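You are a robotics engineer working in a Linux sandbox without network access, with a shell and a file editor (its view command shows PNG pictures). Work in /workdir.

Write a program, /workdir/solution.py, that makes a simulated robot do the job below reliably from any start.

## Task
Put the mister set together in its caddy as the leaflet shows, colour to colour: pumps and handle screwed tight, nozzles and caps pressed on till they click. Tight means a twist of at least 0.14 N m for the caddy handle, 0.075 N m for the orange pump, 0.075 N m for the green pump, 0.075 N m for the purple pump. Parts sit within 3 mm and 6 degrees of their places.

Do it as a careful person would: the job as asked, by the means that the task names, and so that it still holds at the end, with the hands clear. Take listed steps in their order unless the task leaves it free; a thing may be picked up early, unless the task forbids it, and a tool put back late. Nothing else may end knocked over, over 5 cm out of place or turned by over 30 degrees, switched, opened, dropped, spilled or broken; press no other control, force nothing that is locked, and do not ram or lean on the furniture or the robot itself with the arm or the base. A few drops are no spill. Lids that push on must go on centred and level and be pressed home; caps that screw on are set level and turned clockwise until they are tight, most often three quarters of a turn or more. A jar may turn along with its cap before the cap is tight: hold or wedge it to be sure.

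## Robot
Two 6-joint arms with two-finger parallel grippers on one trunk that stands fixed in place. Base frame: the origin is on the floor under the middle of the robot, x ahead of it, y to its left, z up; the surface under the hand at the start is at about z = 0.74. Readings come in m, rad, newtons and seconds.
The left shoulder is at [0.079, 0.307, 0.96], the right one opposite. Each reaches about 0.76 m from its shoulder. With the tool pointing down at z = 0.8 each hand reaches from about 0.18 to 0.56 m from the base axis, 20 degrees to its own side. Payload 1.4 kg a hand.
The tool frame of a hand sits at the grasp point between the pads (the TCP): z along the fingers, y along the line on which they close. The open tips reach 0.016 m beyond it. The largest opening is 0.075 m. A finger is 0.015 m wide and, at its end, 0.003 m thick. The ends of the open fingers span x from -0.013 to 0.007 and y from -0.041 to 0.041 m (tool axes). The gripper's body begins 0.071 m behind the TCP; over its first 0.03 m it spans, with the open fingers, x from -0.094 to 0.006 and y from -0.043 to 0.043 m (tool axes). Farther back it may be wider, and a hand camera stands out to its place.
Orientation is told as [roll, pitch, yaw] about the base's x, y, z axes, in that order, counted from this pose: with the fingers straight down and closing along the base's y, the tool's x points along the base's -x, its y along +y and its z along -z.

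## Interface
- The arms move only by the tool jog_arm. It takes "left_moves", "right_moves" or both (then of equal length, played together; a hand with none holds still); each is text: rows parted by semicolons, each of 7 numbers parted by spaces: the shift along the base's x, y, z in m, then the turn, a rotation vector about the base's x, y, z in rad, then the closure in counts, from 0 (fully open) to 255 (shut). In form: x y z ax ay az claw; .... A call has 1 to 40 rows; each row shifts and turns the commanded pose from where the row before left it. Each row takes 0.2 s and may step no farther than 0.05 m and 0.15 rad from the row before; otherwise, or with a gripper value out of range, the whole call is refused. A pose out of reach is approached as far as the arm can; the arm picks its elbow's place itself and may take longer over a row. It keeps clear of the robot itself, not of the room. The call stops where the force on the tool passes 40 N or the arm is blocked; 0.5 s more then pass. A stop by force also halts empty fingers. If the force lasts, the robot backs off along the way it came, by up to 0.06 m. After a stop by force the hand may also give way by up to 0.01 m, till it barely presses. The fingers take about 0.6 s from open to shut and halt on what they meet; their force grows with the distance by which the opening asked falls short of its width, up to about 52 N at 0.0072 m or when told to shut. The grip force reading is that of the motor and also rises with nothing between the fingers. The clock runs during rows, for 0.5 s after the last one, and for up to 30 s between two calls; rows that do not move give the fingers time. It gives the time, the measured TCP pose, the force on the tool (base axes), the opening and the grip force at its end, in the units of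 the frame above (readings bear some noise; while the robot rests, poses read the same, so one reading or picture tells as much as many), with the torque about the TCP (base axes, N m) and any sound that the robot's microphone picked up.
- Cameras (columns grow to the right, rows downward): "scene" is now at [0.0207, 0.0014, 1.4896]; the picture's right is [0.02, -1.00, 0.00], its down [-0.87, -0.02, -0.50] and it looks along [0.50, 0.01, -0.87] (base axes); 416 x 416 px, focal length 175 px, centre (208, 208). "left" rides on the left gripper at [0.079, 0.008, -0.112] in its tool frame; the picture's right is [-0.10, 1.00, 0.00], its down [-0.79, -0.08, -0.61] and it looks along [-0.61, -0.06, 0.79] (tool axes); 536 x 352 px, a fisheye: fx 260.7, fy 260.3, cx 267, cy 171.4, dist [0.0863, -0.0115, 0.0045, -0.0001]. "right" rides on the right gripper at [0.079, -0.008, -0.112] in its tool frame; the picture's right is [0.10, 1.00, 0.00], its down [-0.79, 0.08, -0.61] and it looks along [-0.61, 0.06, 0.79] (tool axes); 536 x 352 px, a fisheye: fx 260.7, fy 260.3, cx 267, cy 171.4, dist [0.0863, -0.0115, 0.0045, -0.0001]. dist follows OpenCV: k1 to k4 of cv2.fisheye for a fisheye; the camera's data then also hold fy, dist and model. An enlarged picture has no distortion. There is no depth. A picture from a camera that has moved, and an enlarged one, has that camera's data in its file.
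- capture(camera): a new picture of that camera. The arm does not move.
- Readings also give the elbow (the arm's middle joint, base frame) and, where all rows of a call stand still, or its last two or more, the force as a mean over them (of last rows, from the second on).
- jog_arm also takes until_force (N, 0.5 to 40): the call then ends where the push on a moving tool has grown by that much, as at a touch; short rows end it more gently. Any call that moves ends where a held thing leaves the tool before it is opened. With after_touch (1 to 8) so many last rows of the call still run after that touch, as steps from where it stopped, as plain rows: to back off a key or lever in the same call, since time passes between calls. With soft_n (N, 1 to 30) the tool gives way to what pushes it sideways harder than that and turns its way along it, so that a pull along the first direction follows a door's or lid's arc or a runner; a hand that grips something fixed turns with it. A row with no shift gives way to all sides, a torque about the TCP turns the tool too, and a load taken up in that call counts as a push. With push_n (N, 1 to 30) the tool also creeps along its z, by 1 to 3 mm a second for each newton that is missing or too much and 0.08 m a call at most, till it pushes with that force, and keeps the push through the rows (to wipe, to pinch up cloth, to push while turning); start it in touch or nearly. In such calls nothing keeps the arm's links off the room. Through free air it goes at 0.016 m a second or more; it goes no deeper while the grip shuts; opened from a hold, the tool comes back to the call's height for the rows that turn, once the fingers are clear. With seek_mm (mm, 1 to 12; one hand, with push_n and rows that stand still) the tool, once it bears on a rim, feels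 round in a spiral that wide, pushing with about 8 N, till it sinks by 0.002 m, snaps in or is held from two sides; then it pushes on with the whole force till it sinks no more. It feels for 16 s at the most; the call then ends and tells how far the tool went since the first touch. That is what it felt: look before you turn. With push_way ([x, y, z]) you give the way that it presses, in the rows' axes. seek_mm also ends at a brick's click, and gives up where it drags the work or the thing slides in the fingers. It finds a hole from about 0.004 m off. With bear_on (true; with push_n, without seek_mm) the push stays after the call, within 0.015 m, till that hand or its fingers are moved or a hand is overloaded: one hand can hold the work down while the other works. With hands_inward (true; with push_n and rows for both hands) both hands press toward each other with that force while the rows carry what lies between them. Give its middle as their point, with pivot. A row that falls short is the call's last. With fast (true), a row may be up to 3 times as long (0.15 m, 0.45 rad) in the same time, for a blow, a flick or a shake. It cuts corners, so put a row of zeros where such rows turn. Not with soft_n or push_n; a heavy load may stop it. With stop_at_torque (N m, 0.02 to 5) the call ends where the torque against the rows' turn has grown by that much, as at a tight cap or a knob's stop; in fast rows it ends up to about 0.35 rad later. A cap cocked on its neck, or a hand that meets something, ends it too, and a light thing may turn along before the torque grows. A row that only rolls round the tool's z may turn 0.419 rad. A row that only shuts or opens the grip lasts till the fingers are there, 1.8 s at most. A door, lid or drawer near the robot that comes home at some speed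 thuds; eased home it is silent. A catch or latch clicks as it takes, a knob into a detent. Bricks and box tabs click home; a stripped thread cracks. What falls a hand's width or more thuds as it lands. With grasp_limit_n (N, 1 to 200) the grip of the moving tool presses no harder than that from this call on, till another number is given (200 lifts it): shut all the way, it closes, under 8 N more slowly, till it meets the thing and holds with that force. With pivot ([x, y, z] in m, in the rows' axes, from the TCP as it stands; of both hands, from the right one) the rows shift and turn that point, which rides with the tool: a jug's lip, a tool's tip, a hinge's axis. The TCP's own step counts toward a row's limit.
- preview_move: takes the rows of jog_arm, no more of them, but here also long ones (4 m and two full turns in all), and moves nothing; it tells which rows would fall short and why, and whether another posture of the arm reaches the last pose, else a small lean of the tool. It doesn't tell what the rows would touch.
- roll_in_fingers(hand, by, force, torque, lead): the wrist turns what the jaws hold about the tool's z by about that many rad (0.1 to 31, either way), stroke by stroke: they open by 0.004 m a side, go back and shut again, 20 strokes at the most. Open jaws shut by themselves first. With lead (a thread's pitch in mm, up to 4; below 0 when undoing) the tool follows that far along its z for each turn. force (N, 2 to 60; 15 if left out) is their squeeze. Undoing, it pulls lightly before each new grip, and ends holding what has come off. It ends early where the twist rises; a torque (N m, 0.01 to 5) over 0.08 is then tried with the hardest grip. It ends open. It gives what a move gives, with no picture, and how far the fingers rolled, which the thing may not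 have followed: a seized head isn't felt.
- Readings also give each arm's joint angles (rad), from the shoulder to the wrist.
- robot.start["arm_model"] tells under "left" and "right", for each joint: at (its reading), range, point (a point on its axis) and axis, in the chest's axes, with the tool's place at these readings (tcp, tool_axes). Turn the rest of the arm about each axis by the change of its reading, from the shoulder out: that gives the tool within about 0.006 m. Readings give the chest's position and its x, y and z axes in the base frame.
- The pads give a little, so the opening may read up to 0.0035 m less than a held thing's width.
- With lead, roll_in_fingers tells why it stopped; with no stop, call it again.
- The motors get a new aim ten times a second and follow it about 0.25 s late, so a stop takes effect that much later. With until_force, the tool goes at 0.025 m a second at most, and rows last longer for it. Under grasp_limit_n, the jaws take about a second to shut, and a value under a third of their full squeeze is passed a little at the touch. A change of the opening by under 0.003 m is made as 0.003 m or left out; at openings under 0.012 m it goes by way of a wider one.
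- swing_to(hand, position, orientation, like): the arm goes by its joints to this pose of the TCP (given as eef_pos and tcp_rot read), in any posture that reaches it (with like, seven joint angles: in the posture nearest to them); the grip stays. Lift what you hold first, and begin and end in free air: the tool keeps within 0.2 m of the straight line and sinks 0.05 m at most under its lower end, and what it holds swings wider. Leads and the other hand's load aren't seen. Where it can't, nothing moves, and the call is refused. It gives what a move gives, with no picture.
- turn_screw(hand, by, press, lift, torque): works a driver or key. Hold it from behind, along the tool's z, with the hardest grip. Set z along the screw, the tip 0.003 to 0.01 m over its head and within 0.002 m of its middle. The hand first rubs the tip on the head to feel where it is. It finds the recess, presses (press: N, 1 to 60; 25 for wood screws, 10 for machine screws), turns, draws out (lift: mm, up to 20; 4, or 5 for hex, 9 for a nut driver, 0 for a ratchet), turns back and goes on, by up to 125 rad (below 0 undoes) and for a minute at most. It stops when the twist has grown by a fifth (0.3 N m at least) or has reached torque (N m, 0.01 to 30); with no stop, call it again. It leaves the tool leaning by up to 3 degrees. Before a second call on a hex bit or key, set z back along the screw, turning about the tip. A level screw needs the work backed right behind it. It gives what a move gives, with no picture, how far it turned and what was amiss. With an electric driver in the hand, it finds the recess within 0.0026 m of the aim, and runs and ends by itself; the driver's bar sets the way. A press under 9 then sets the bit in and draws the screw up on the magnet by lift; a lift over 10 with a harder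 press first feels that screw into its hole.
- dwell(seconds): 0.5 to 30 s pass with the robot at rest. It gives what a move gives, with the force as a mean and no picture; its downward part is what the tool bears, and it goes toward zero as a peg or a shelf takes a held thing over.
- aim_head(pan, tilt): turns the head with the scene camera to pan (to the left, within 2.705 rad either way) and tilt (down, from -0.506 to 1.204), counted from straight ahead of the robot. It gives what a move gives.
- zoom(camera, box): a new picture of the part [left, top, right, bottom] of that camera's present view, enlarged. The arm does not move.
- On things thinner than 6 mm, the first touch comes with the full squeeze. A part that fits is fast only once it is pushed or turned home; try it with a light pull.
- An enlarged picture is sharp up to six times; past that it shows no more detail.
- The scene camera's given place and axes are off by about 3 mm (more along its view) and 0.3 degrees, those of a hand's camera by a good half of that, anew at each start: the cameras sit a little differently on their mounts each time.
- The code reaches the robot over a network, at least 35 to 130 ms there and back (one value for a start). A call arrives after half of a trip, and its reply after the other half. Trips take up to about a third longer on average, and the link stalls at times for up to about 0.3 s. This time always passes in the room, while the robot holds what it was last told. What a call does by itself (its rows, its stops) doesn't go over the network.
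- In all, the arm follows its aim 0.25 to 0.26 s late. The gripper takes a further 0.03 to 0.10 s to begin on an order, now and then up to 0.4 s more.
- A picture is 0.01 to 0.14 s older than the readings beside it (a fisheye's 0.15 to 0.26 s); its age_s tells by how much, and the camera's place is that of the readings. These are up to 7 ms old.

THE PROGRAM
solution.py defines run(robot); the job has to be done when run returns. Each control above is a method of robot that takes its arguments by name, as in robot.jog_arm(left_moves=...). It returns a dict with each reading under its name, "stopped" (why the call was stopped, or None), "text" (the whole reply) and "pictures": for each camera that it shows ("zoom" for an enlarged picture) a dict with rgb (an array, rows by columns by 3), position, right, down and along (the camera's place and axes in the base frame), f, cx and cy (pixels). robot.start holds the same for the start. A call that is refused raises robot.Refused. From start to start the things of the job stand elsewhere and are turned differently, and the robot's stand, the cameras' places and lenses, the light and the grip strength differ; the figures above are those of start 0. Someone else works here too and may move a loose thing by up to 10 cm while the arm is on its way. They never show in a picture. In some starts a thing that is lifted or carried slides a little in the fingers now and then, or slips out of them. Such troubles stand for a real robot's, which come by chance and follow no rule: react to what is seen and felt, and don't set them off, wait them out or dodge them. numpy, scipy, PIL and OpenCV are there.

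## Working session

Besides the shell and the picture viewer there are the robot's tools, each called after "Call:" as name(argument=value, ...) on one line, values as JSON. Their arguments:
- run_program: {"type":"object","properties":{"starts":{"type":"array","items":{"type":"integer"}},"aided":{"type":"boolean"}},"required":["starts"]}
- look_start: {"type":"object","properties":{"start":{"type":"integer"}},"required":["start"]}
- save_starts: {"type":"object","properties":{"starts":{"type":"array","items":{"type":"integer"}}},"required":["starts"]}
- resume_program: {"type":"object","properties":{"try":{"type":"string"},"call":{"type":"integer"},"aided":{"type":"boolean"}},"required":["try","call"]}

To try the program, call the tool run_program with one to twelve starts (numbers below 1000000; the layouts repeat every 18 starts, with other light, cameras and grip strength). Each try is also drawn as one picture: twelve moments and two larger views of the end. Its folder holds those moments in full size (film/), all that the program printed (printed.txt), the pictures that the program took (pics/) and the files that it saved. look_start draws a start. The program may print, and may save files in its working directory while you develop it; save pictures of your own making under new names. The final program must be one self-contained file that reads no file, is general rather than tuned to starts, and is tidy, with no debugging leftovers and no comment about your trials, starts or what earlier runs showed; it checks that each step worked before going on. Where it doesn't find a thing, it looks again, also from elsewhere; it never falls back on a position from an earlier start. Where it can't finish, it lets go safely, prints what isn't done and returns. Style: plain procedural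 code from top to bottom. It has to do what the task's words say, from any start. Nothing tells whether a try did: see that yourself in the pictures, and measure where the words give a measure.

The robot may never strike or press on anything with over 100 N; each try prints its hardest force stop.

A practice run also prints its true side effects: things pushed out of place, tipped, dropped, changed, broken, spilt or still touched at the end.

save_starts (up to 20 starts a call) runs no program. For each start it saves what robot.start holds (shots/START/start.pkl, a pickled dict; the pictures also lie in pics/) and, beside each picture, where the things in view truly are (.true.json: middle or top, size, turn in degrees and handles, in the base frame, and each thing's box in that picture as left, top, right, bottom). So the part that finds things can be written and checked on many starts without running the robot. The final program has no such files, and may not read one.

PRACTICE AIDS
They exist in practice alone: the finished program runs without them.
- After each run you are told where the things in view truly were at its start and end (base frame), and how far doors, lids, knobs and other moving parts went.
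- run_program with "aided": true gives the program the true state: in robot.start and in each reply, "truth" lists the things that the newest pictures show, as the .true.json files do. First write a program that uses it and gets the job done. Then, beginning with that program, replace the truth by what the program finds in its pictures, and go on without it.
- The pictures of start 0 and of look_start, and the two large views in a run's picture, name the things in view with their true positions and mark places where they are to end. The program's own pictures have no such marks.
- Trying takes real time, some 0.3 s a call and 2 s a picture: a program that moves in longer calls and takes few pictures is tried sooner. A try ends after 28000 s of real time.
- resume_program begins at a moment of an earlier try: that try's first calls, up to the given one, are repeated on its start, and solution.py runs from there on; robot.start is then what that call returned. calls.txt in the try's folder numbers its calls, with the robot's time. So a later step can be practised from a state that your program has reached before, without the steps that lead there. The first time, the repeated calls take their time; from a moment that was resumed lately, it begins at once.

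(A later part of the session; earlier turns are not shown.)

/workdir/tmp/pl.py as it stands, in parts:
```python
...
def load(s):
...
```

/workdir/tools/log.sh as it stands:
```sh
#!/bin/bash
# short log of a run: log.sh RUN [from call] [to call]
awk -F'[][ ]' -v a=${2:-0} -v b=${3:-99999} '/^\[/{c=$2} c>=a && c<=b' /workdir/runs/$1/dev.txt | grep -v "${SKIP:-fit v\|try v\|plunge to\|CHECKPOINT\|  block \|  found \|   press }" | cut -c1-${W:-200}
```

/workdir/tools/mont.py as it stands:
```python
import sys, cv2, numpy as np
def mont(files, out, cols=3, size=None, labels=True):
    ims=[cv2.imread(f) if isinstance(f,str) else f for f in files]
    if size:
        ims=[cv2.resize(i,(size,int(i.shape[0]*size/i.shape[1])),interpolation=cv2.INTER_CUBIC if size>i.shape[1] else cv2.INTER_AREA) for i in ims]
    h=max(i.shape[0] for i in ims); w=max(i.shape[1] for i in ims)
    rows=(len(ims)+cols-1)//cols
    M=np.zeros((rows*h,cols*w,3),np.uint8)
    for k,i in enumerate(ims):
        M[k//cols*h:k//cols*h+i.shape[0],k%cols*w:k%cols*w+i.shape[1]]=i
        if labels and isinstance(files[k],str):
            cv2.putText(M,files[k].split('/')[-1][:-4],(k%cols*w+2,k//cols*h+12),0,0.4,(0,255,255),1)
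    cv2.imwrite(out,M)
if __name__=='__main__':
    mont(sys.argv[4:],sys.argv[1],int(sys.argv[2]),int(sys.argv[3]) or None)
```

Call:
run_program(starts=[90,91,92,93,94,97,101,102,95,104], aided=true)

```text
start 90: the program ran to its end; ended at 1837 s after 1010 calls; force stops 0; side effects: none; picture: runs/045_start90/film.png
truly, at the start (base frame, m): bamboo caddy middle [0.485, -0.008, 0.76], turned -175.0 degrees; orange bottle middle [0.542, 0.135, 0.782], turned 167.0 degrees; green bottle middle [0.446, 0.251, 0.782], turned 158.0 degrees; purple bottle middle [0.431, 0.403, 0.782], turned -9.0 degrees; refill funnel middle [0.461, -0.332, 0.813], turned -158.0 degrees; caddy handle middle [0.313, 0.251, 0.812], turned -164.0 degrees; orange pump middle [0.52, -0.453, 0.753], turned -14.0 degrees; orange nozzle middle [0.391, -0.151, 0.747], turned -151.0 degrees; orange cap middle [0.365, 0.131, 0.754], turned -11.0 degrees; green pump middle [0.373, -0.296, 0.752], turned -130.0 degrees; green nozzle middle [0.346, 0.044, 0.747], turned 33.0 degrees; green cap middle [0.353, 0.189, 0.754], turned -174.0 degrees; purple pump middle [0.563, -0.38, 0.753], turned -179.0 degrees; purple nozzle middle [0.534, -0.159, 0.747], turned 21.0 degrees; purple cap middle [0.288, 0.333, 0.754], turned 92.0 degrees; soap box middle [0.415, 0.485, 0.748], turned -84.0 degrees
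truly, at the end (base frame, m): bamboo caddy middle [0.485, -0.008, 0.76], turned -174.0 degrees; orange bottle middle [0.519, 0.035, 0.791], turned 152.0 degrees; green bottle middle [0.528, -0.042, 0.791], turned 157.0 degrees; purple bottle middle [0.451, -0.051, 0.791], turned -54.0 degrees; refill funnel middle [0.442, 0.027, 0.77], turned -115.0 degrees; caddy handle middle [0.485, -0.008, 0.841], turned 161.0 degrees; orange pump middle [0.519, 0.035, 0.81], turned -126.0 degrees; orange nozzle middle [0.519, 0.035, 0.852], turned -133.0 degrees; orange cap middle [0.519, 0.035, 0.852], turned -16.0 degrees; green pump middle [0.528, -0.042, 0.81], turned 172.0 degrees; green nozzle middle [0.528, -0.042, 0.852], turned 15.0 degrees; green cap middle [0.528, -0.042, 0.852], turned -180.0 degrees; purple pump middle [0.451, -0.051, 0.81], turned -156.0 degrees; purple nozzle middle [0.451, -0.051, 0.852], turned 45.0 degrees; purple cap middle [0.451, -0.051, 0.852], turned 110.0 degrees; pink mailer right front ear middle [0.319, 0.685, 0.741], turned to -0.0 degrees (shut 90.0, open 0.0)
truly, parts that move: pink mailer right front ear turns from 90 (shut) to 0 (open) degrees: -0 at the start, -0 to -0 on the way, -0 at the end
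The mister set is together.

start 91: the program ran to its end; ended at 1463 s after 820 calls; force stops 0; side effects: pump purple on the floor; picture: runs/045_start91/film.png
truly, at the start (base frame, m): bamboo caddy middle [0.504, -0.034, 0.76], turned 28.0 degrees; orange bottle middle [0.417, 0.13, 0.782], turned -135.0 degrees; green bottle middle [0.659, 0.29, 0.782], turned -103.0 degrees; purple bottle middle [0.528, 0.127, 0.782], turned 159.0 degrees; refill funnel middle [0.605, -0.296, 0.813], turned 180.0 degrees; caddy handle middle [0.543, 0.338, 0.812], turned 155.0 degrees; orange pump middle [0.383, -0.207, 0.753], turned -95.0 degrees; orange cap middle [0.537, 0.282, 0.754], turned -68.0 degrees; green pump middle [0.725, -0.35, 0.752], turned 128.0 degrees; green nozzle middle [0.433, -0.201, 0.747], turned -93.0 degrees; green cap middle [0.437, 0.307, 0.754], turned -2.0 degrees; purple pump middle [0.388, -0.365, 0.755], turned 81.0 degrees; purple nozzle middle [0.389, -0.391, 0.747], turned 147.0 degrees; purple cap middle [0.416, 0.239, 0.754], turned 2.0 degrees; soap box middle [0.515, 0.485, 0.748], turned -84.0 degrees; pump holder middle [0.605, -0.27, 0.775], turned -90.0 degrees
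truly, at the end (base frame, m): bamboo caddy middle [0.504, -0.034, 0.76], turned 28.0 degrees; orange bottle middle [0.489, -0.086, 0.791], turned -152.0 degrees; green bottle middle [0.452, -0.017, 0.791], turned -150.0 degrees; purple bottle middle [0.521, 0.019, 0.791], turned 151.0 degrees; refill funnel middle [0.557, -0.05, 0.77], turned -152.0 degrees; caddy handle middle [0.543, 0.338, 0.812], turned 155.0 degrees; orange pump middle [0.489, -0.086, 0.81], turned -157.0 degrees; orange nozzle middle [0.714, -0.403, 0.747], turned -82.0 degrees; orange cap middle [0.537, 0.282, 0.754], turned -68.0 degrees; green pump middle [0.452, -0.017, 0.81], turned 171.0 degrees; green nozzle middle [0.433, -0.201, 0.747], turned -93.0 degrees; green cap middle [0.437, 0.307, 0.754], turned -2.0 degrees; purple pump middle [0.413, -0.256, 0.012], turned -177.0 degrees; purple nozzle middle [0.389, -0.391, 0.747], turned 146.0 degrees; purple cap middle [0.416, 0.239, 0.754], turned 2.0 degrees
Trouble: the purple pump is not where it was
Trouble: the purple pump is not to be seen
Trouble: the purple pump is not to be seen
Trouble: the purple pump is not to be seen
Trouble: the purple pump is not to be seen
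Trouble: the purple pump is not to be seen
Trouble: the purple pump is not to be seen
Not done: purple pump, orange nozzle, green nozzle, purple nozzle, orange cap, green cap, purple cap, handle

start 92: the program ran to its end; ended at 1824 s after 1028 calls; force stops 0; side effects: none; picture: runs/045_start92/film.png
truly, at the start (base frame, m): bamboo caddy middle [0.412, 0.24, 0.76], turned -41.0 degrees; orange bottle middle [0.327, 0.467, 0.782], turned -143.0 degrees; green bottle middle [0.332, 0.36, 0.782], turned 36.0 degrees; purple bottle middle [0.532, 0.301, 0.782], turned -102.0 degrees; refill funnel middle [0.691, 0.051, 0.813], turned -147.0 degrees; caddy handle middle [0.091, 0.492, 0.812], turned -148.0 degrees; orange pump middle [0.467, 0.093, 0.753], turned -159.0 degrees; orange nozzle middle [0.503, -0.054, 0.747], turned -170.0 degrees; orange cap middle [0.247, 0.357, 0.754], turned -112.0 degrees; green pump middle [0.433, 0.022, 0.753], turned -105.0 degrees; green nozzle middle [0.302, 0.299, 0.747], turned 65.0 degrees; green cap middle [0.377, 0.44, 0.754], turned -42.0 degrees; purple pump middle [0.627, -0.007, 0.753], turned 34.0 degrees; purple nozzle middle [0.662, 0.251, 0.747], turned -109.0 degrees; purple cap middle [0.43, 0.395, 0.754], turned 92.0 degrees; mister leaflet middle [0.552, 0.514, 0.873], turned -39.0 degrees
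truly, at the end (base frame, m): bamboo caddy middle [0.411, 0.24, 0.76], turned -41.0 degrees; orange bottle middle [0.355, 0.236, 0.791], turned -27.0 degrees; green bottle middle [0.406, 0.295, 0.791], turned 35.0 degrees; purple bottle middle [0.466, 0.244, 0.791], turned 46.0 degrees; refill funnel middle [0.416, 0.185, 0.77], turned -138.0 degrees; caddy handle middle [0.411, 0.24, 0.841], turned 154.0 degrees; orange pump middle [0.355, 0.236, 0.81], turned -38.0 degrees; orange nozzle middle [0.355, 0.236, 0.853], turned -145.0 degrees; orange cap middle [0.355, 0.236, 0.852], turned -176.0 degrees; green pump middle [0.406, 0.295, 0.81], turned 135.0 degrees; green nozzle middle [0.406, 0.295, 0.853], turned 44.0 degrees; green cap middle [0.406, 0.295, 0.852], turned -64.0 degrees; purple pump middle [0.466, 0.244, 0.81], turned -61.0 degrees; purple nozzle middle [0.466, 0.244, 0.852], turned -88.0 degrees; purple cap middle [0.466, 0.244, 0.852], turned 82.0 degrees; soap box middle [0.021, 0.566, 0.748], turned -39.0 degrees
The mister set is together.

start 93: the program ran to its end; ended at 1837 s after 1034 calls; force stops 0; side effects: none; picture: runs/045_start93/film.png
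truly, at the start (base frame, m): bamboo caddy middle [0.487, 0.127, 0.76], turned 5.0 degrees; orange bottle middle [0.364, 0.498, 0.782], turned 76.0 degrees; green bottle middle [0.328, 0.414, 0.782], turned -35.0 degrees; purple bottle middle [0.349, 0.238, 0.782], turned -6.0 degrees; refill funnel middle [0.516, -0.18, 0.813], turned -178.0 degrees; caddy handle middle [0.44, 0.383, 0.812], turned -163.0 degrees; orange pump middle [0.395, -0.269, 0.753], turned 145.0 degrees; orange nozzle middle [0.636, -0.159, 0.747], turned 1.0 degrees; orange cap middle [0.386, 0.326, 0.754], turned -66.0 degrees; green pump middle [0.591, -0.096, 0.752], turned -112.0 degrees; green nozzle middle [0.433, -0.026, 0.747], turned -72.0 degrees; green cap middle [0.601, 0.278, 0.754], turned 10.0 degrees; purple pump middle [0.467, -0.205, 0.761], turned 74.0 degrees; purple nozzle middle [0.367, -0.157, 0.747], turned -180.0 degrees; purple cap middle [0.338, 0.1, 0.754], turned 32.0 degrees; pump holder middle [0.515, -0.154, 0.775], turned -88.0 degrees
truly, at the end (base frame, m): bamboo caddy middle [0.487, 0.127, 0.76], turned 5.0 degrees; orange bottle middle [0.452, 0.085, 0.791], turned 25.0 degrees; green bottle middle [0.444, 0.162, 0.791], turned 75.0 degrees; purple bottle middle [0.523, 0.17, 0.791], turned -3.0 degrees; refill funnel middle [0.529, 0.092, 0.77], turned -152.0 degrees; caddy handle middle [0.487, 0.127, 0.841], turned 168.0 degrees; orange pump middle [0.452, 0.085, 0.81], turned -123.0 degrees; orange nozzle middle [0.452, 0.085, 0.852], turned -18.0 degrees; orange cap middle [0.452, 0.085, 0.852], turned -61.0 degrees; green pump middle [0.444, 0.162, 0.81], turned -27.0 degrees; green nozzle middle [0.444, 0.162, 0.852], turned -73.0 degrees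; green cap middle [0.444, 0.162, 0.852], turned -4.0 degrees; purple pump middle [0.523, 0.17, 0.81], turned -168.0 degrees; purple nozzle middle [0.523, 0.17, 0.852], turned -130.0 degrees; purple cap middle [0.523, 0.17, 0.852], turned 55.0 degrees
The mister set is together.

start 94: the program ran to its end; ended at 1502 s after 817 calls; force stops 0; side effects: none; picture: runs/045_start94/film.png
truly, at the start (base frame, m): bamboo caddy middle [0.526, -0.06, 0.76], turned -67.0 degrees; orange bottle middle [0.601, 0.308, 0.782], turned 155.0 degrees; green bottle middle [0.419, 0.15, 0.782], turned 103.0 degrees; purple bottle middle [0.604, 0.089, 0.782], turned 152.0 degrees; refill funnel middle [0.57, -0.323, 0.813], turned -165.0 degrees; caddy handle middle [0.459, 0.253, 0.812], turned -148.0 degrees; orange pump middle [0.43, -0.285, 0.753], turned 147.0 degrees; orange nozzle middle [0.369, -0.436, 0.747], turned 69.0 degrees; orange cap middle [0.346, 0.129, 0.754], turned -169.0 degrees; green pump middle [0.352, -0.174, 0.753], turned 15.0 degrees; green nozzle middle [0.518, -0.445, 0.747], turned -46.0 degrees; green cap middle [0.528, 0.276, 0.754], turned 6.0 degrees; purple pump middle [0.363, -0.342, 0.753], turned 161.0 degrees; purple nozzle middle [0.405, -0.3, 0.747], turned -111.0 degrees; purple cap middle [0.485, 0.161, 0.754], turned -92.0 degrees; pump holder middle [0.563, -0.298, 0.775], turned -75.0 degrees
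truly, at the end (base frame, m): bamboo caddy middle [0.526, -0.06, 0.76], turned -67.0 degrees; orange bottle middle [0.475, -0.038, 0.791], turned 153.0 degrees; green bottle middle [0.547, -0.008, 0.791], turned 97.0 degrees; purple bottle middle [0.577, -0.081, 0.791], turned -173.0 degrees; refill funnel middle [0.505, -0.111, 0.77], turned -145.0 degrees; caddy handle middle [0.459, 0.253, 0.812], turned -148.0 degrees; orange pump middle [0.475, -0.038, 0.81], turned 155.0 degrees; orange nozzle middle [0.369, -0.436, 0.747], turned 69.0 degrees; orange cap middle [0.346, 0.129, 0.754], turned -169.0 degrees; green pump middle [0.547, -0.008, 0.81], turned -44.0 degrees; green nozzle middle [0.547, -0.008, 0.852], turned -5.0 degrees; green cap middle [0.528, 0.276, 0.754], turned 6.0 degrees; purple pump middle [0.577, -0.081, 0.81], turned -134.0 degrees; purple nozzle middle [0.577, -0.081, 0.852], turned -87.0 degrees; pink mailer right front ear middle [0.369, 0.635, 0.741], turned to -0.0 degrees (shut 90.0, open 0.0); pink mailer front wall middle [0.368, 0.755, 0.741], turned to 0.0 degrees (shut 90.0, open 0.0)
truly, parts that move: pink mailer right front ear turns from 90 (shut) to 0 (open) degrees: -0 at the start, -0 to -0 on the way, -0 at the end; pink mailer front wall turns from 90 (shut) to 0 (open) degrees: 0 at the start, 0 to 0 on the way, 0 at the end
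Trouble: no clear way for the left arm
Trouble: neither hand can get the orange nozzle to its place
Trouble: neither hand can get the orange nozzle to its place
Trouble: neither hand can get the orange nozzle to its place
Trouble: neither hand can get the orange nozzle to its place
Trouble: neither hand can get the orange nozzle to its place
Trouble: neither hand can get the orange nozzle to its place
Trouble: neither hand can get the orange nozzle to its place
Not done: orange nozzle, orange cap, green cap, purple cap, handle

start 97: the program ran to its end; ended at 1848 s after 1038 calls; force stops 0; side effects: none; picture: runs/045_start97/film.png
truly, at the start (base frame, m): bamboo caddy middle [0.538, 0.056, 0.76], turned 10.0 degrees; orange bottle middle [0.369, 0.199, 0.782], turned 41.0 degrees; green bottle middle [0.357, 0.322, 0.782], turned -158.0 degrees; purple bottle middle [0.565, 0.208, 0.782], turned -130.0 degrees; refill funnel middle [0.551, -0.204, 0.813], turned 180.0 degrees; caddy handle middle [0.575, 0.426, 0.812], turned 175.0 degrees; orange pump middle [0.644, -0.141, 0.753], turned -58.0 degrees; orange nozzle middle [0.429, -0.284, 0.747], turned 121.0 degrees; orange cap middle [0.475, 0.487, 0.754], turned -143.0 degrees; green pump middle [0.44, -0.242, 0.752], turned -39.0 degrees; green nozzle middle [0.461, -0.159, 0.747], turned -68.0 degrees; green cap middle [0.383, 0.043, 0.754], turned -8.0 degrees; purple pump middle [0.383, -0.224, 0.753], turned 89.0 degrees; purple nozzle middle [0.38, -0.096, 0.747], turned 100.0 degrees; purple cap middle [0.553, 0.369, 0.754], turned -132.0 degrees; pump holder middle [0.551, -0.178, 0.775], turned -90.0 degrees
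truly, at the end (base frame, m): bamboo caddy middle [0.539, 0.058, 0.76], turned 11.0 degrees; orange bottle middle [0.507, 0.012, 0.791], turned 35.0 degrees; green bottle middle [0.493, 0.089, 0.791], turned -178.0 degrees; purple bottle middle [0.57, 0.103, 0.791], turned -133.0 degrees; refill funnel middle [0.585, 0.028, 0.77], turned -160.0 degrees; caddy handle middle [0.539, 0.058, 0.841], turned 150.0 degrees; orange pump middle [0.507, 0.012, 0.81], turned -151.0 degrees; orange cap middle [0.507, 0.012, 0.852], turned 153.0 degrees; green pump middle [0.493, 0.089, 0.81], turned 146.0 degrees; green nozzle middle [0.493, 0.089, 0.853], turned -45.0 degrees; green cap middle [0.493, 0.089, 0.852], turned 9.0 degrees; purple pump middle [0.57, 0.103, 0.81], turned -173.0 degrees; purple nozzle middle [0.57, 0.103, 0.852], turned 129.0 degrees; purple cap middle [0.57, 0.103, 0.852], turned 163.0 degrees
The mister set is together.

start 101: the program ran to its end; ended at 617 s after 306 calls; force stops 0; side effects: none; picture: runs/045_start101/film.png
truly, at the start (base frame, m): bamboo caddy middle [0.463, 0.229, 0.76], turned 88.0 degrees; orange bottle middle [0.339, 0.263, 0.782], turned -127.0 degrees; green bottle middle [0.39, 0.458, 0.782], turned 126.0 degrees; purple bottle middle [0.364, 0.359, 0.782], turned 6.0 degrees; refill funnel middle [0.555, -0.146, 0.813], turned 180.0 degrees; caddy handle middle [0.536, 0.481, 0.812], turned -143.0 degrees; orange pump middle [0.496, -0.247, 0.753], turned 147.0 degrees; orange nozzle middle [0.365, 0.006, 0.747], turned -144.0 degrees; orange cap middle [0.641, 0.3, 0.754], turned -46.0 degrees; green pump middle [0.464, -0.038, 0.753], turned -69.0 degrees; green nozzle middle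 [0.49, 0.059, 0.747], turned 58.0 degrees; green cap middle [0.624, 0.128, 0.754], turned 58.0 degrees; purple pump middle [0.622, -0.005, 0.753], turned 82.0 degrees; purple nozzle middle [0.373, 0.122, 0.747], turned 118.0 degrees; purple cap middle [0.491, 0.354, 0.754], turned -109.0 degrees; soap box middle [0.465, 0.635, 0.748], turned -84.0 degrees
truly, at the end (base frame, m): bamboo caddy middle [0.463, 0.229, 0.76], turned 88.0 degrees; orange bottle middle [0.339, 0.263, 0.782], turned -127.0 degrees; green bottle middle [0.39, 0.458, 0.782], turned 126.0 degrees; purple bottle middle [0.364, 0.359, 0.782], turned 6.0 degrees; refill funnel middle [0.555, -0.146, 0.813], turned 180.0 degrees; caddy handle middle [0.536, 0.481, 0.812], turned -143.0 degrees; orange pump middle [0.42, -0.068, 0.753], turned -150.0 degrees; orange nozzle middle [0.365, 0.006, 0.747], turned -144.0 degrees; orange cap middle [0.641, 0.3, 0.754], turned -46.0 degrees; green pump middle [0.453, -0.023, 0.753], turned 162.0 degrees; green nozzle middle [0.49, 0.059, 0.747], turned 58.0 degrees; green cap middle [0.624, 0.128, 0.754], turned 58.0 degrees; purple pump middle [0.421, 0.082, 0.753], turned -53.0 degrees; purple nozzle middle [0.373, 0.122, 0.747], turned 118.0 degrees; purple cap middle [0.491, 0.354, 0.754], turned -109.0 degrees
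Trouble: the funnel is not where it was
Trouble: neither hand can get the funnel to its place
Trouble: neither hand can get the funnel to its place
Trouble: neither hand can get the funnel to its place
Trouble: the funnel is not where it was
Trouble: neither hand can get the funnel to its place
Trouble: the funnel is not where it seemed to be
Not done: funnel, orange bottle, green bottle, purple bottle, orange pump, green pump, purple pump, orange nozzle, green nozzle, purple nozzle, orange cap, green cap, purple cap, handle

start 102: the program ran to its end; ended at 1918 s after 1049 calls; force stops 0; side effects: pump holder tipped; pump holder on the floor; pump purple on the floor; picture: runs/045_start102/film.png
truly, at the start (base frame, m): bamboo caddy middle [0.465, 0.11, 0.76], turned -88.0 degrees; orange bottle middle [0.406, 0.298, 0.782], turned 81.0 degrees; green bottle middle [0.473, 0.259, 0.782], turned 139.0 degrees; purple bottle middle [0.508, 0.351, 0.782], turned -157.0 degrees; refill funnel middle [0.563, -0.258, 0.813], turned -177.0 degrees; caddy handle middle [0.575, 0.304, 0.812], turned -144.0 degrees; orange pump middle [0.447, -0.166, 0.755], turned 12.0 degrees; orange nozzle middle [0.391, -0.112, 0.747], turned -34.0 degrees; orange cap middle [0.342, 0.267, 0.754], turned 69.0 degrees; green pump middle [0.448, -0.343, 0.753], turned -1.0 degrees; green nozzle middle [0.439, -0.144, 0.747], turned -125.0 degrees; green cap middle [0.494, -0.037, 0.754], turned -56.0 degrees; purple nozzle middle [0.658, -0.039, 0.747], turned -18.0 degrees; purple cap middle [0.624, 0.126, 0.754], turned 110.0 degrees; soap box middle [0.465, 0.535, 0.748], turned -84.0 degrees; pink mailer right inner wall middle [0.455, 0.656,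 0.741], turned to 0.0 degrees (shut 90.0, open 0.0)
truly, at the end (base frame, m): bamboo caddy middle [0.465, 0.11, 0.76], turned -88.0 degrees; orange bottle middle [0.424, 0.147, 0.791], turned -36.0 degrees; green bottle middle [0.502, 0.15, 0.791], turned -74.0 degrees; purple bottle middle [0.506, 0.072, 0.791], turned 127.0 degrees; refill funnel middle [0.428, 0.071, 0.77], turned -136.0 degrees; caddy handle middle [0.575, 0.304, 0.812], turned -144.0 degrees; orange pump middle [0.424, 0.147, 0.81], turned 179.0 degrees; orange nozzle middle [0.382, -0.137, 0.747], turned -137.0 degrees; orange cap middle [0.342, 0.267, 0.754], turned 69.0 degrees; green pump middle [0.502, 0.15, 0.81], turned 38.0 degrees; green nozzle middle [0.439, -0.16, 0.747], turned -154.0 degrees; green cap middle [0.506, 0.021, 0.754], turned -70.0 degrees; purple nozzle middle [0.658, -0.039, 0.747], turned -18.0 degrees; purple cap middle [0.624, 0.126, 0.754], turned 110.0 degrees; mister leaflet middle [0.837, 0.021, 0.873], turned -100.0 degrees; pink mailer right front ear middle [0.369, 0.735, 0.741], turned to -0.0 degrees (shut 90.0, open 0.0)
truly, parts that move: pink mailer right inner wall turns from 90 (shut) to 0 (open) degrees: 0 at the start, 0 to 0 on the way, 0 at the end; pink mailer right front ear turns from 90 (shut) to 0 (open) degrees: -0 at the start, -0 to -0 on the way, -0 at the end
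Trouble: the purple pump is not where it was
Trouble: the orange pump is not where it was
Trouble: the purple pump is not where it was
Trouble: the orange pump is not down on its bottle
Trouble: the purple pump is not to be seen
Trouble: the purple pump is not to be seen
Trouble: the purple pump is not to be seen
Trouble: the purple pump is not to be seen
Trouble: the purple pump is not to be seen
in assemble
    if not went_well(put_in, name) and isinstance(world['trouble'], Cramped) and tries[name] > 1:
           ~~~~~~~~~^^^^^^^^^^^^^^
  File "solution.py", line 2272, in went_well
    if not attempt(recover):
           ~~~~~~~^^^^^^^^^
  File "solution.py", line 2260, in attempt
    step(*arguments)
    ~~~~^^^^^^^^^^^^
  File "solution.py", line 2389, in recover
    if _DEV['troubles'] > _DEV.get('max troubles', 8): raise RuntimeError('too many troubles')
                                                       ^^^^^^^^^^^^^^^^^^^^^^^^^^^^^^^^^^^^^^^
RuntimeError: too many troubles

start 95: the program ran to its end; ended at 1808 s after 1045 calls; force stops 0; side effects: none; picture: runs/045_start95/film.png
truly, at the start (base frame, m): bamboo caddy middle [0.507, -0.102, 0.76], turned 144.0 degrees; orange bottle middle [0.423, 0.172, 0.782], turned -7.0 degrees; green bottle middle [0.463, 0.058, 0.782], turned -101.0 degrees; purple bottle middle [0.525, 0.073, 0.782], turned 77.0 degrees; refill funnel middle [0.571, -0.382, 0.813], turned 164.0 degrees; caddy handle middle [0.511, 0.208, 0.812], turned 151.0 degrees; orange pump middle [0.698, -0.148, 0.753], turned -151.0 degrees; orange nozzle middle [0.422, -0.26, 0.747], turned 125.0 degrees; orange cap middle [0.723, 0.221, 0.754], turned -88.0 degrees; green pump middle [0.371, -0.27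, 0.753], turned -162.0 degrees; green nozzle middle [0.719, -0.462, 0.747], turned 96.0 degrees; green cap middle [0.689, 0.092, 0.754], turned 176.0 degrees; purple pump middle [0.365, -0.323, 0.753], turned 138.0 degrees; purple nozzle middle [0.716, -0.245, 0.747], turned -81.0 degrees; purple cap middle [0.617, 0.196, 0.754], turned -140.0 degrees; soap box middle [0.515, 0.385, 0.748], turned -84.0 degrees
truly, at the end (base frame, m): bamboo caddy middle [0.507, -0.102, 0.76], turned 144.0 degrees; orange bottle middle [0.562, -0.092, 0.791], turned -24.0 degrees; green bottle middle [0.515, -0.155, 0.791], turned -114.0 degrees; purple bottle middle [0.452, -0.11, 0.791], turned -141.0 degrees; refill funnel middle [0.499, -0.046, 0.77], turned -162.0 degrees; caddy handle middle [0.507, -0.102, 0.841], turned 103.0 degrees; orange pump middle [0.562, -0.092, 0.81], turned 177.0 degrees; orange nozzle middle [0.562, -0.092, 0.852], turned 137.0 degrees; orange cap middle [0.562, -0.092, 0.852], turned -112.0 degrees; green pump middle [0.515, -0.155, 0.81], turned -151.0 degrees; green nozzle middle [0.515, -0.155, 0.852], turned 99.0 degrees; green cap middle [0.515, -0.155, 0.852], turned 140.0 degrees; purple pump middle [0.452, -0.11, 0.81], turned 14.0 degrees; purple nozzle middle [0.452, -0.11, 0.852], turned -42.0 degrees; purple cap middle [0.452, -0.11, 0.852], turned -127.0 degrees; pink mailer right front ear middle [0.419, 0.585, 0.741], turned to -0.0 degrees (shut 90.0, open 0.0)
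truly, parts that move: pink mailer right front ear turns from 90 (shut) to 0 (open) degrees: -0 at the start, -0 to -0 on the way, -0 at the end
The mister set is together.

start 104: the program ran to its end; ended at 1796 s after 1030 calls; force stops 0; side effects: none; picture: runs/045_start104/film.png
truly, at the start (base frame, m): bamboo caddy middle [0.47, 0.062, 0.76], turned -8.0 degrees; orange bottle middle [0.507, 0.195, 0.782], turned 8.0 degrees; green bottle middle [0.607, 0.23, 0.782], turned -35.0 degrees; purple bottle middle [0.453, 0.295, 0.782], turned -145.0 degrees; refill funnel middle [0.494, -0.305, 0.813], turned 176.0 degrees; caddy handle middle [0.535, 0.284, 0.812], turned 147.0 degrees; orange pump middle [0.341, -0.349, 0.753], turned 86.0 degrees; orange nozzle middle [0.608, -0.405, 0.747], turned -70.0 degrees; orange cap middle [0.295, 0.184, 0.754], turned -178.0 degrees; green pump middle [0.397, -0.218, 0.753], turned -72.0 degrees; green nozzle middle [0.286, -0.04, 0.747], turned 75.0 degrees; green cap middle [0.343, 0.091, 0.754], turned 108.0 degrees; purple pump middle [0.538, -0.173, 0.753], turned -122.0 degrees; purple nozzle middle [0.402, -0.442, 0.747], turned 94.0 degrees; purple cap middle [0.553, 0.342, 0.754], turned -136.0 degrees; pump holder middle [0.496, -0.279, 0.775], turned -94.0 degrees
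truly, at the end (base frame, m): bamboo caddy middle [0.471, 0.063, 0.76], turned -7.0 degrees; orange bottle middle [0.427, 0.03, 0.791], turned -5.0 degrees; green bottle middle [0.437, 0.108, 0.791], turned 73.0 degrees; purple bottle middle [0.514, 0.096, 0.791], turned -153.0 degrees; refill funnel middle [0.504, 0.02, 0.77], turned -146.0 degrees; caddy handle middle [0.471, 0.063, 0.841], turned 117.0 degrees; orange pump middle [0.427, 0.03, 0.81], turned -112.0 degrees; orange nozzle middle [0.427, 0.03, 0.852], turned -10.0 degrees; orange cap middle [0.427, 0.03, 0.852], turned -171.0 degrees; green pump middle [0.437, 0.108, 0.81], turned 17.0 degrees; green nozzle middle [0.437, 0.108, 0.852], turned 110.0 degrees; green cap middle [0.437, 0.108, 0.852], turned 137.0 degrees; purple pump middle [0.514, 0.096, 0.81], turned -102.0 degrees; purple nozzle middle [0.514, 0.096, 0.852], turned 158.0 degrees; purple cap middle [0.514, 0.096, 0.852], turned -89.0 degrees; pink mailer right front ear middle [0.319, 0.685, 0.741], turned to -0.0 degrees (shut 90.0, open 0.0)
truly, parts that move: pink mailer right front ear turns from 90 (shut) to 0 (open) degrees: -0 at the start, -0 to -0 on the way, -0 at the end
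Trouble: the green pump is not where it seemed to be
The mister set is together.
```

```bash
cd /workdir; grep -n "TROUBLE\|ROBOT\| plan \|DONE\| put:" runs/045_start102/dev.txt | cut -d: -f2- | cut -c1-190 | grep -v "heard: snap" | head -60
```

```text
[117 224s]  plan funnel right lean -20 span 36 roll 0.00 open 56 grasp 0.4 total 1.7
[127 240s]  put: cost 3.0 seat [0. 0. 1.]
[154 294s] DONE funnel (array([-37., -40.,  10.]), 0, [0.465, 0.11, 0.76], -88.0) cpu 39
[165 300s]  plan green bottle left lean -10 span 36 roll 0.00 open 56 grasp 0.1 total 0.6
[175 318s]  put: cost 0.4 seat [-0. -0.  1.]
[190 340s] DONE green bottle (array([37., 41., 31.]), 0, [0.465, 0.11, 0.76], -88.0) cpu 42
[190 340s]  plan purple bottle left lean -20 span 36 roll 0.00 open 56 grasp 0.5 total 1.0
[200 355s]  put: cost 0.5 seat [-0.  0.  1.]
[218 389s] DONE purple bottle (array([ 42., -38.,  31.]), 0, [0.465, 0.11, 0.76], -88.0) cpu 44
[218 389s]  plan orange bottle left lean -10 span 36 roll 0.00 open 56 grasp 0.1 total 0.3
[228 403s]  put: cost 0.2 seat [-0. -0.  1.]
[242 424s] DONE orange bottle (array([-40.,  37.,  31.]), 0, [0.465, 0.11, 0.76], -88.0) cpu 45
[257 437s]  plan green pump right lean 90 span 27 roll 0.00 open 47 grasp 0.0 total 16.3
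[267 455s]  put: cost 16.3 [ 462.88 -267.27  754.63] [-0.09 -1.    0.  ]
[277 473s]  plan green pump right lean -60 span 27 roll 0.00 open 47 grasp 1.1 total 5.5
[287 492s]  put: cost 5.0 seat [-0.  0.  1.]
[408 743s] DONE green pump (array([37., 40., 50.]), 0, [0.465, 0.11, 0.76], -88.0) cpu 59
[408 743s]  plan purple pump right lean 65 span 3 roll 0.00 open 13 grasp 13.0 total 29.2
[419 768s]  put: cost 0.1 [421.94 -46.1  746.43] [-0.33 -0.23  0.92]
[429 787s] TROUBLE the purple pump is not where it was ['attempt', 'put_in', 'put_in', 'put_down', 'refit_resting']
[457 831s]  plan orange pump right lean -60 span 27 roll 0.00 open 47 grasp 4.6 total 9.0
[461 840s] TROUBLE the orange pump is not where it was ['attempt', 'put_in', 'put_in', 'pick', 'grasp', 'hover_at', 'refit_resting']
[489 879s]  plan purple pump right lean 90 span 27 roll 0.00 open 47 grasp 0.2 total 15.0
[494 901s]  plan purple pump left lean 75 span 3 roll 0.00 open 23 grasp 0.1 total 15.2
[505 931s]  put: cost 15.0 [322.83 -88.73 754.63] [-0.5   0.86  0.  ]
[512 946s]   ROBOT jog_arm ['heard: thud']
[515 949s] TROUBLE the purple pump is not where it was ['attempt', 'put_in', 'put_in', 'put_down', 'refit_resting']
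[530 959s]   ROBOT jog_arm ['heard: thud']
[531 980s]   ROBOT jog_arm ['heard: thud']
[533 985s]  plan orange pump right lean -70 span 27 roll 0.00 open 37 grasp 7.4 total 13.3
[543 1000s]  put: cost 5.5 seat [-0.  0.  1.]
[662 1248s] TROUBLE the orange pump is not down on its bottle ['attempt', 'put_in', 'put_in', 'screw', 'screw_pump']
[713 1323s] TROUBLE the purple pump is not to be seen ['attempt', 'put_in', 'put_in']
[857 1609s] DONE orange pump (array([-41.,  37.,  50.]), 0, [0.465, 0.11, 0.76], -88.0) cpu 183
[895 1678s] TROUBLE the purple pump is not to be seen ['attempt', 'put_in', 'put_in']
[947 1766s] TROUBLE the purple pump is not to be seen ['attempt', 'put_in', 'put_in']
[998 1841s] TROUBLE the purple pump is not to be seen ['attempt', 'put_in', 'put_in']
[1049 1918s] TROUBLE the purple pump is not to be seen ['attempt', 'put_in', 'put_in']
```

View /workdir/runs/045_start102/film.png

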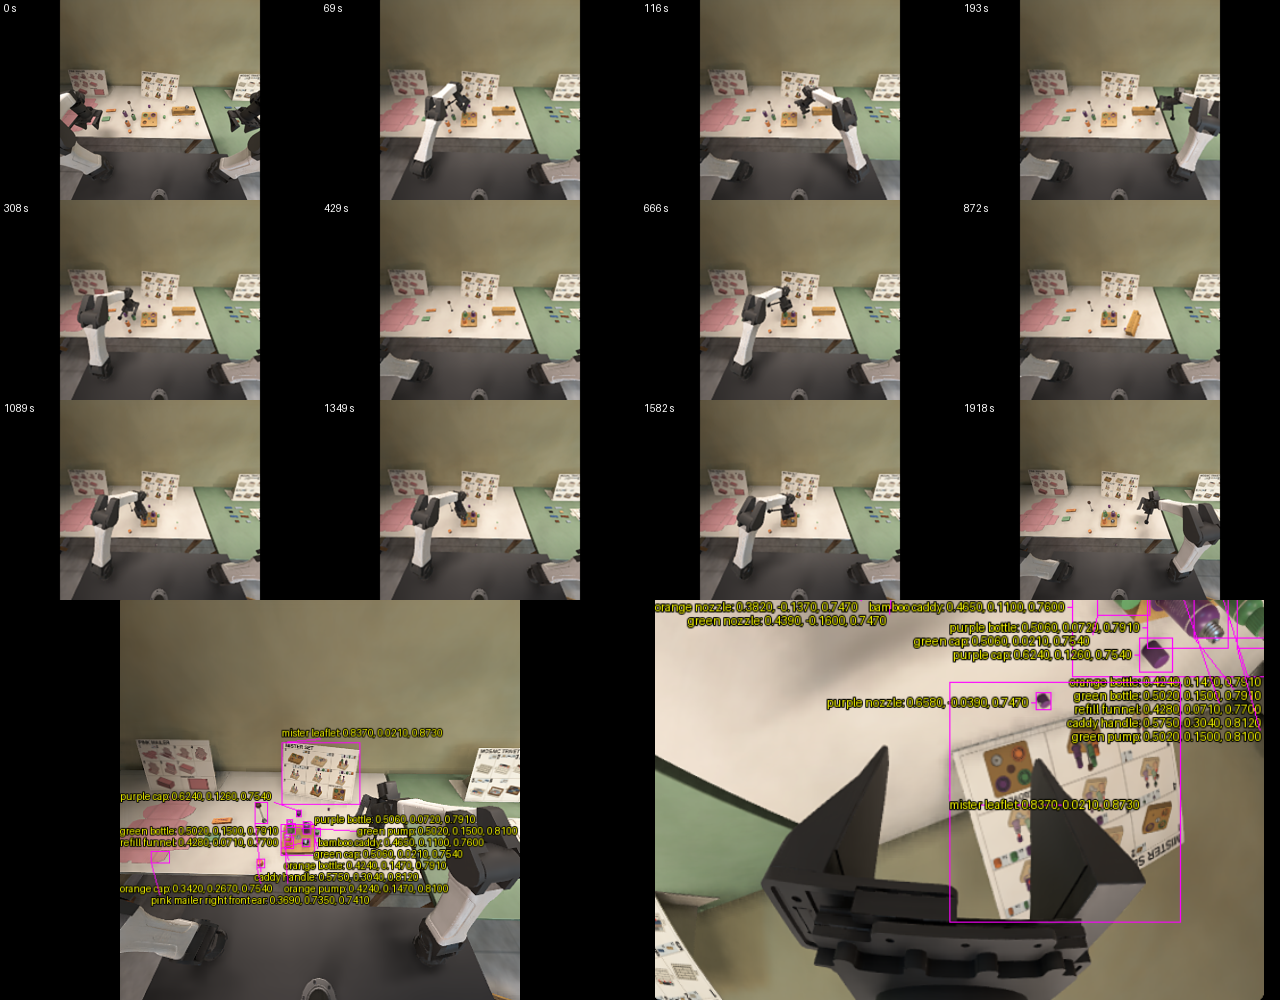

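```bash
cd /workdir && SKIP="try v\|CHECKPOINT\|  block \|   press " W=150 tools/log.sh 045_start102 408 429; grep "purple pump" runs/045_start102/dev.txt | head -5 | cut -c1-150; python3 - <<'EOF'
import pickle,glob
for n in range(60,72):
    d=pickle.load(open('/workdir/runs/045_start102/v/%03d.pkl'%n,'rb'))
    t=d['truth']
    print(n,d['view']['camera'],t.get('purple pump',{}).get('centre'),t.get('purple pump',{}).get('tilt'),t.get('pump holder',{}).get('centre'),t.get('pump holder',{}).get('yaw'), (d['things']['purple pump']['pose'][:3,2:].T.round(3).tolist() if 'purple pump' in d['things'] else None), d['things']['rack']['pose'][:3,3].round(3))
EOF
```

```text
[408 743s]   fit v71 l caddy 1.00 n143 [-0.5 -0.6  0.6] [-0.   0.  -0.1]
[408 743s] DONE green pump (array([37., 40., 50.]), 0, [0.465, 0.11, 0.76], -88.0) cpu 59
[408 743s]  plan purple pump right lean 65 span 3 roll 0.00 open 13 grasp 13.0 total 29.2
[414 761s]    reach miss [-2.56 -0.32 -2.13]
[415 763s]    reach miss [ 0.04  2.14 -0.98]
[419 768s]   fit v73 r pump 0.28 n127 [-0.1 -0.4 -0. ] [0.  0.2 0.4]
[419 768s]   fit v73 r pump 0.25 n119 [0.6 0.3 3.7] [0.  2.6 0.6]
[419 768s]   fit v73 r pump 0.19 n138 [-0.9  0.2 -3.8] [ 0.   1.9 -0. ]
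[419 768s]   fit v73 r pump 0.19 n127 [1.7 0.5 3.2] [-0.   1.3  0.3]
[419 768s]   fit v73 r pump 0.18 n140 [ 0.1  2.5 -4.9] [ 0.3  2.4 -0.4]
[419 768s]   fit v73 r pump 0.16 n122 [-0.  -0.3  1.3] [ 0.  -0.1  0.3]
[419 768s]   fit v73 r pump 0.25 n129 [-0.2 -0.6  2. ] [-0.1 -1.4 -0.8]
[419 768s]   fit v73 r pump 0.21 n136 [ -0.8   0.  -10.9] [ 0.   6.1 -0.4]
[419 768s]   fit v73 r pump 0.18 n135 [-1.4  3.2  2. ] [ 0.7 -5.6 -1.5]
[419 768s]   fit v73 r pump 0.26 n111 [3.9 1.3 8.1] [-0.  -5.3 -0.2]
[419 768s]   fit v73 r pump 0.22 n120 [ 0.6 -0.4  1.3] [-0.1  0.1 -0.6]
[419 768s]   fit v73 r pump 0.21 n138 [ 0.5  1.9 -7.7] [ 0.2  1.6 -0.8]
[419 768s]   fit v73 r pump 0.17 n139 [-0.1  2.9  3.5] [ 0.6 -4.5 -0.9]
[419 768s]   fit v73 r pump 0.21 n105 [ 0.9 -0.7 -2.2] [0.1 1.5 0.5]
[419 768s]   fit v73 r pump 0.25 n114 [-1.6 -0.5  0.8] [-0.2  0.5 -0.3]
[419 768s]   fit v73 r pump 0.16 n145 [-1.3  3.2  4.9] [ 0.5 -3.8 -1. ]
[419 768s]   fit v73 r pump 0.21 n140 [-0.2  0.9 -1.4] [ 0.2 -1.9 -0.3]
[419 768s]   fit v73 r pump 0.30 n125 [-0.3  1.9  2.8] [-0.5 -0.2 -0.9]
[419 768s]   fit v73 r pump 0.32 n119 [-1.7 -0.1 -3.3] [-0.   2.3 -0. ]
[419 768s]   fit v73 r pump 0.20 n156 [-0.2  1.1 -3.9] [ 0.7 -3.8 -0.7]
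[419 768s]   fit v73 r pump 0.18 n153 [ 0.3 -3.2 -2.8] [-0.5 -7.5  0.1]
[419 768s]   fit v73 r pump 0.67 n78 [ 1.2 -1.8  5.8] [ 0.1 -4.6  0.1]
[419 768s]   fit v73 r pump 0.37 n108 [ 0.5 -2.4 -0.4] [0.7 0.1 0.9]
[419 768s]   fit v73 r pump 0.16 n148 [-0.3  4.6  7.7] [ 2.3  4.5 -1.1]
[419 768s]   fit v73 r pump 0.23 n156 [-0.5 -3.5 -7.2] [-1.7 -2.9  0.5]
[419 768s]   fit v73 r pump 0.00 n1 [ 0. -0.  0.] [-0.  0.  0.]
[419 768s]   fit v73 r pump 0.38 n32 [-1.1  3.  -5.4] [-0.3  2.6 -0.2]
[419 768s]  put: cost 0.1 [421.94 -46.1  746.43] [-0.33 -0.23  0.92]
[429 787s]   fit v75 r pump 0.18 n93 [ 1.2 -2.2 -1.3] [-0.  0.  0.]
[429 787s] TROUBLE the purple pump is not where it was ['attempt', 'put_in', 'put_in', 'put_down', 'refit_resting']
[12 7s]    try v1 purple pump 0.46
[103 189s]    try v23 purple pump 0.89
[103 189s]   found purple pump 0.89 [ 640.9  -202.74  762.72] [-0.89  0.46  0.01]
[408 743s]  plan purple pump right lean 65 span 3 roll 0.00 open 13 grasp 13.0 total 29.2
[429 787s] TROUBLE the purple pump is not where it was ['attempt', 'put_in', 'put_in', 'put_down', 'refit_resting']
60 right [0.6, -0.188, 0.761] 90 [0.561, -0.232, 0.775] -87.0 [[-0.889, 0.457, 0.007], [0.641, -0.203, 0.763]] [ 0.561 -0.231  0.741]
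61 right [0.6, -0.188, 0.761] 90 [0.561, -0.232, 0.775] -87.0 [[-0.889, 0.457, 0.007], [0.641, -0.203, 0.763]] [ 0.561 -0.231  0.741]
62 left [0.6, -0.188, 0.761] 90 [0.561, -0.232, 0.775] -87.0 [[-0.889, 0.457, 0.007], [0.641, -0.203, 0.763]] [ 0.561 -0.231  0.741]
63 left [0.6, -0.188, 0.761] 90 [0.561, -0.232, 0.775] -87.0 [[-0.889, 0.457, 0.007], [0.641, -0.203, 0.763]] [ 0.561 -0.231  0.741]
64 left [0.6, -0.188, 0.761] 90 [0.561, -0.232, 0.775] -87.0 [[-0.889, 0.457, 0.007], [0.641, -0.203, 0.763]] [ 0.561 -0.231  0.741]
65 left [0.6, -0.188, 0.761] 90 [0.561, -0.232, 0.775] -87.0 [[-0.889, 0.457, 0.007], [0.641, -0.203, 0.763]] [ 0.561 -0.231  0.741]
66 left [0.6, -0.188, 0.761] 90 [0.561, -0.232, 0.775] -87.0 [[-0.889, 0.457, 0.007], [0.641, -0.203, 0.763]] [ 0.561 -0.231  0.741]
67 left [0.6, -0.188, 0.761] 90 [0.561, -0.232, 0.775] -87.0 [[-0.889, 0.457, 0.007], [0.641, -0.203, 0.763]] [ 0.561 -0.231  0.741]
68 left [0.6, -0.188, 0.761] 90 [0.561, -0.232, 0.775] -87.0 [[-0.889, 0.457, 0.007], [0.641, -0.203, 0.763]] [ 0.561 -0.231  0.741]
69 left [0.6, -0.188, 0.761] 90 [0.561, -0.232, 0.775] -87.0 [[-0.889, 0.457, 0.007], [0.641, -0.203, 0.763]] [ 0.561 -0.231  0.741]
70 left [0.6, -0.188, 0.761] 90 [0.561, -0.232, 0.775] -87.0 [[-0.889, 0.457, 0.007], [0.641, -0.203, 0.763]] [ 0.561 -0.231  0.741]
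71 left [0.6, -0.188, 0.761] 90 [0.561, -0.232, 0.775] -87.0 [[-0.889, 0.457, 0.007], [0.641, -0.203, 0.763]] [ 0.561 -0.231  0.741]
```

```bash
cd /workdir && R=runs/045_start102/v; python3 tools/mont.py tmp/m.png 3 400 $R/023.jpg $R/072.jpg $R/073.jpg $R/074.jpg $R/075.jpg $R/076.jpg; python3 - <<'EOF'
import pickle,glob
for n in range(72,78):
    d=pickle.load(open('/workdir/runs/045_start102/v/%03d.pkl'%n,'rb'))
    t=d['truth']
    print(n,d['view']['camera'],t.get('purple pump',{}).get('centre'),t.get('purple pump',{}).get('tilt'),t.get('pump holder',{}).get('centre'),t.get('pump holder',{}).get('yaw'),t.get('pump holder',{}).get('tilt'), 'width %.1f'%(d['arms']['right']['width']*1000))
EOF
grep -A12 "^4[01][0-9]" runs/045_start102/calls.txt | awk '$1>=413 && $1<=421' | cut -c1-200 | head -12
```

```text
72 right [0.6, -0.188, 0.761] 90 [0.561, -0.232, 0.775] -87.0 0 width 13.5
73 right [0.596, -0.181, 0.779] 86 [0.561, -0.232, 0.775] -87.0 0 width 2.2
74 right [0.387, -0.07, 0.807] 61 [0.421, -0.12, 0.798] -23.0 14 width 2.2
75 right [0.387, -0.047, 0.752] 87 [0.421, -0.114, 0.788] -23.0 23 width 12.2
76 scene [0.387, -0.047, 0.752] 87 [0.421, -0.114, 0.788] -23.0 23 width 20.3
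77 scene [0.387, -0.047, 0.752] 87 [0.421, -0.114, 0.788] -23.0 23 width 20.3
413 759.9 s zoom
414 761.3 s jog_arm
415 762.9 s jog_arm
416 765.1 s jog_arm
417 766.8 s jog_arm
418 767.6 s jog_arm
419 767.7 s zoom
420 775.8 s jog_arm
421 776.6 s jog_arm
```

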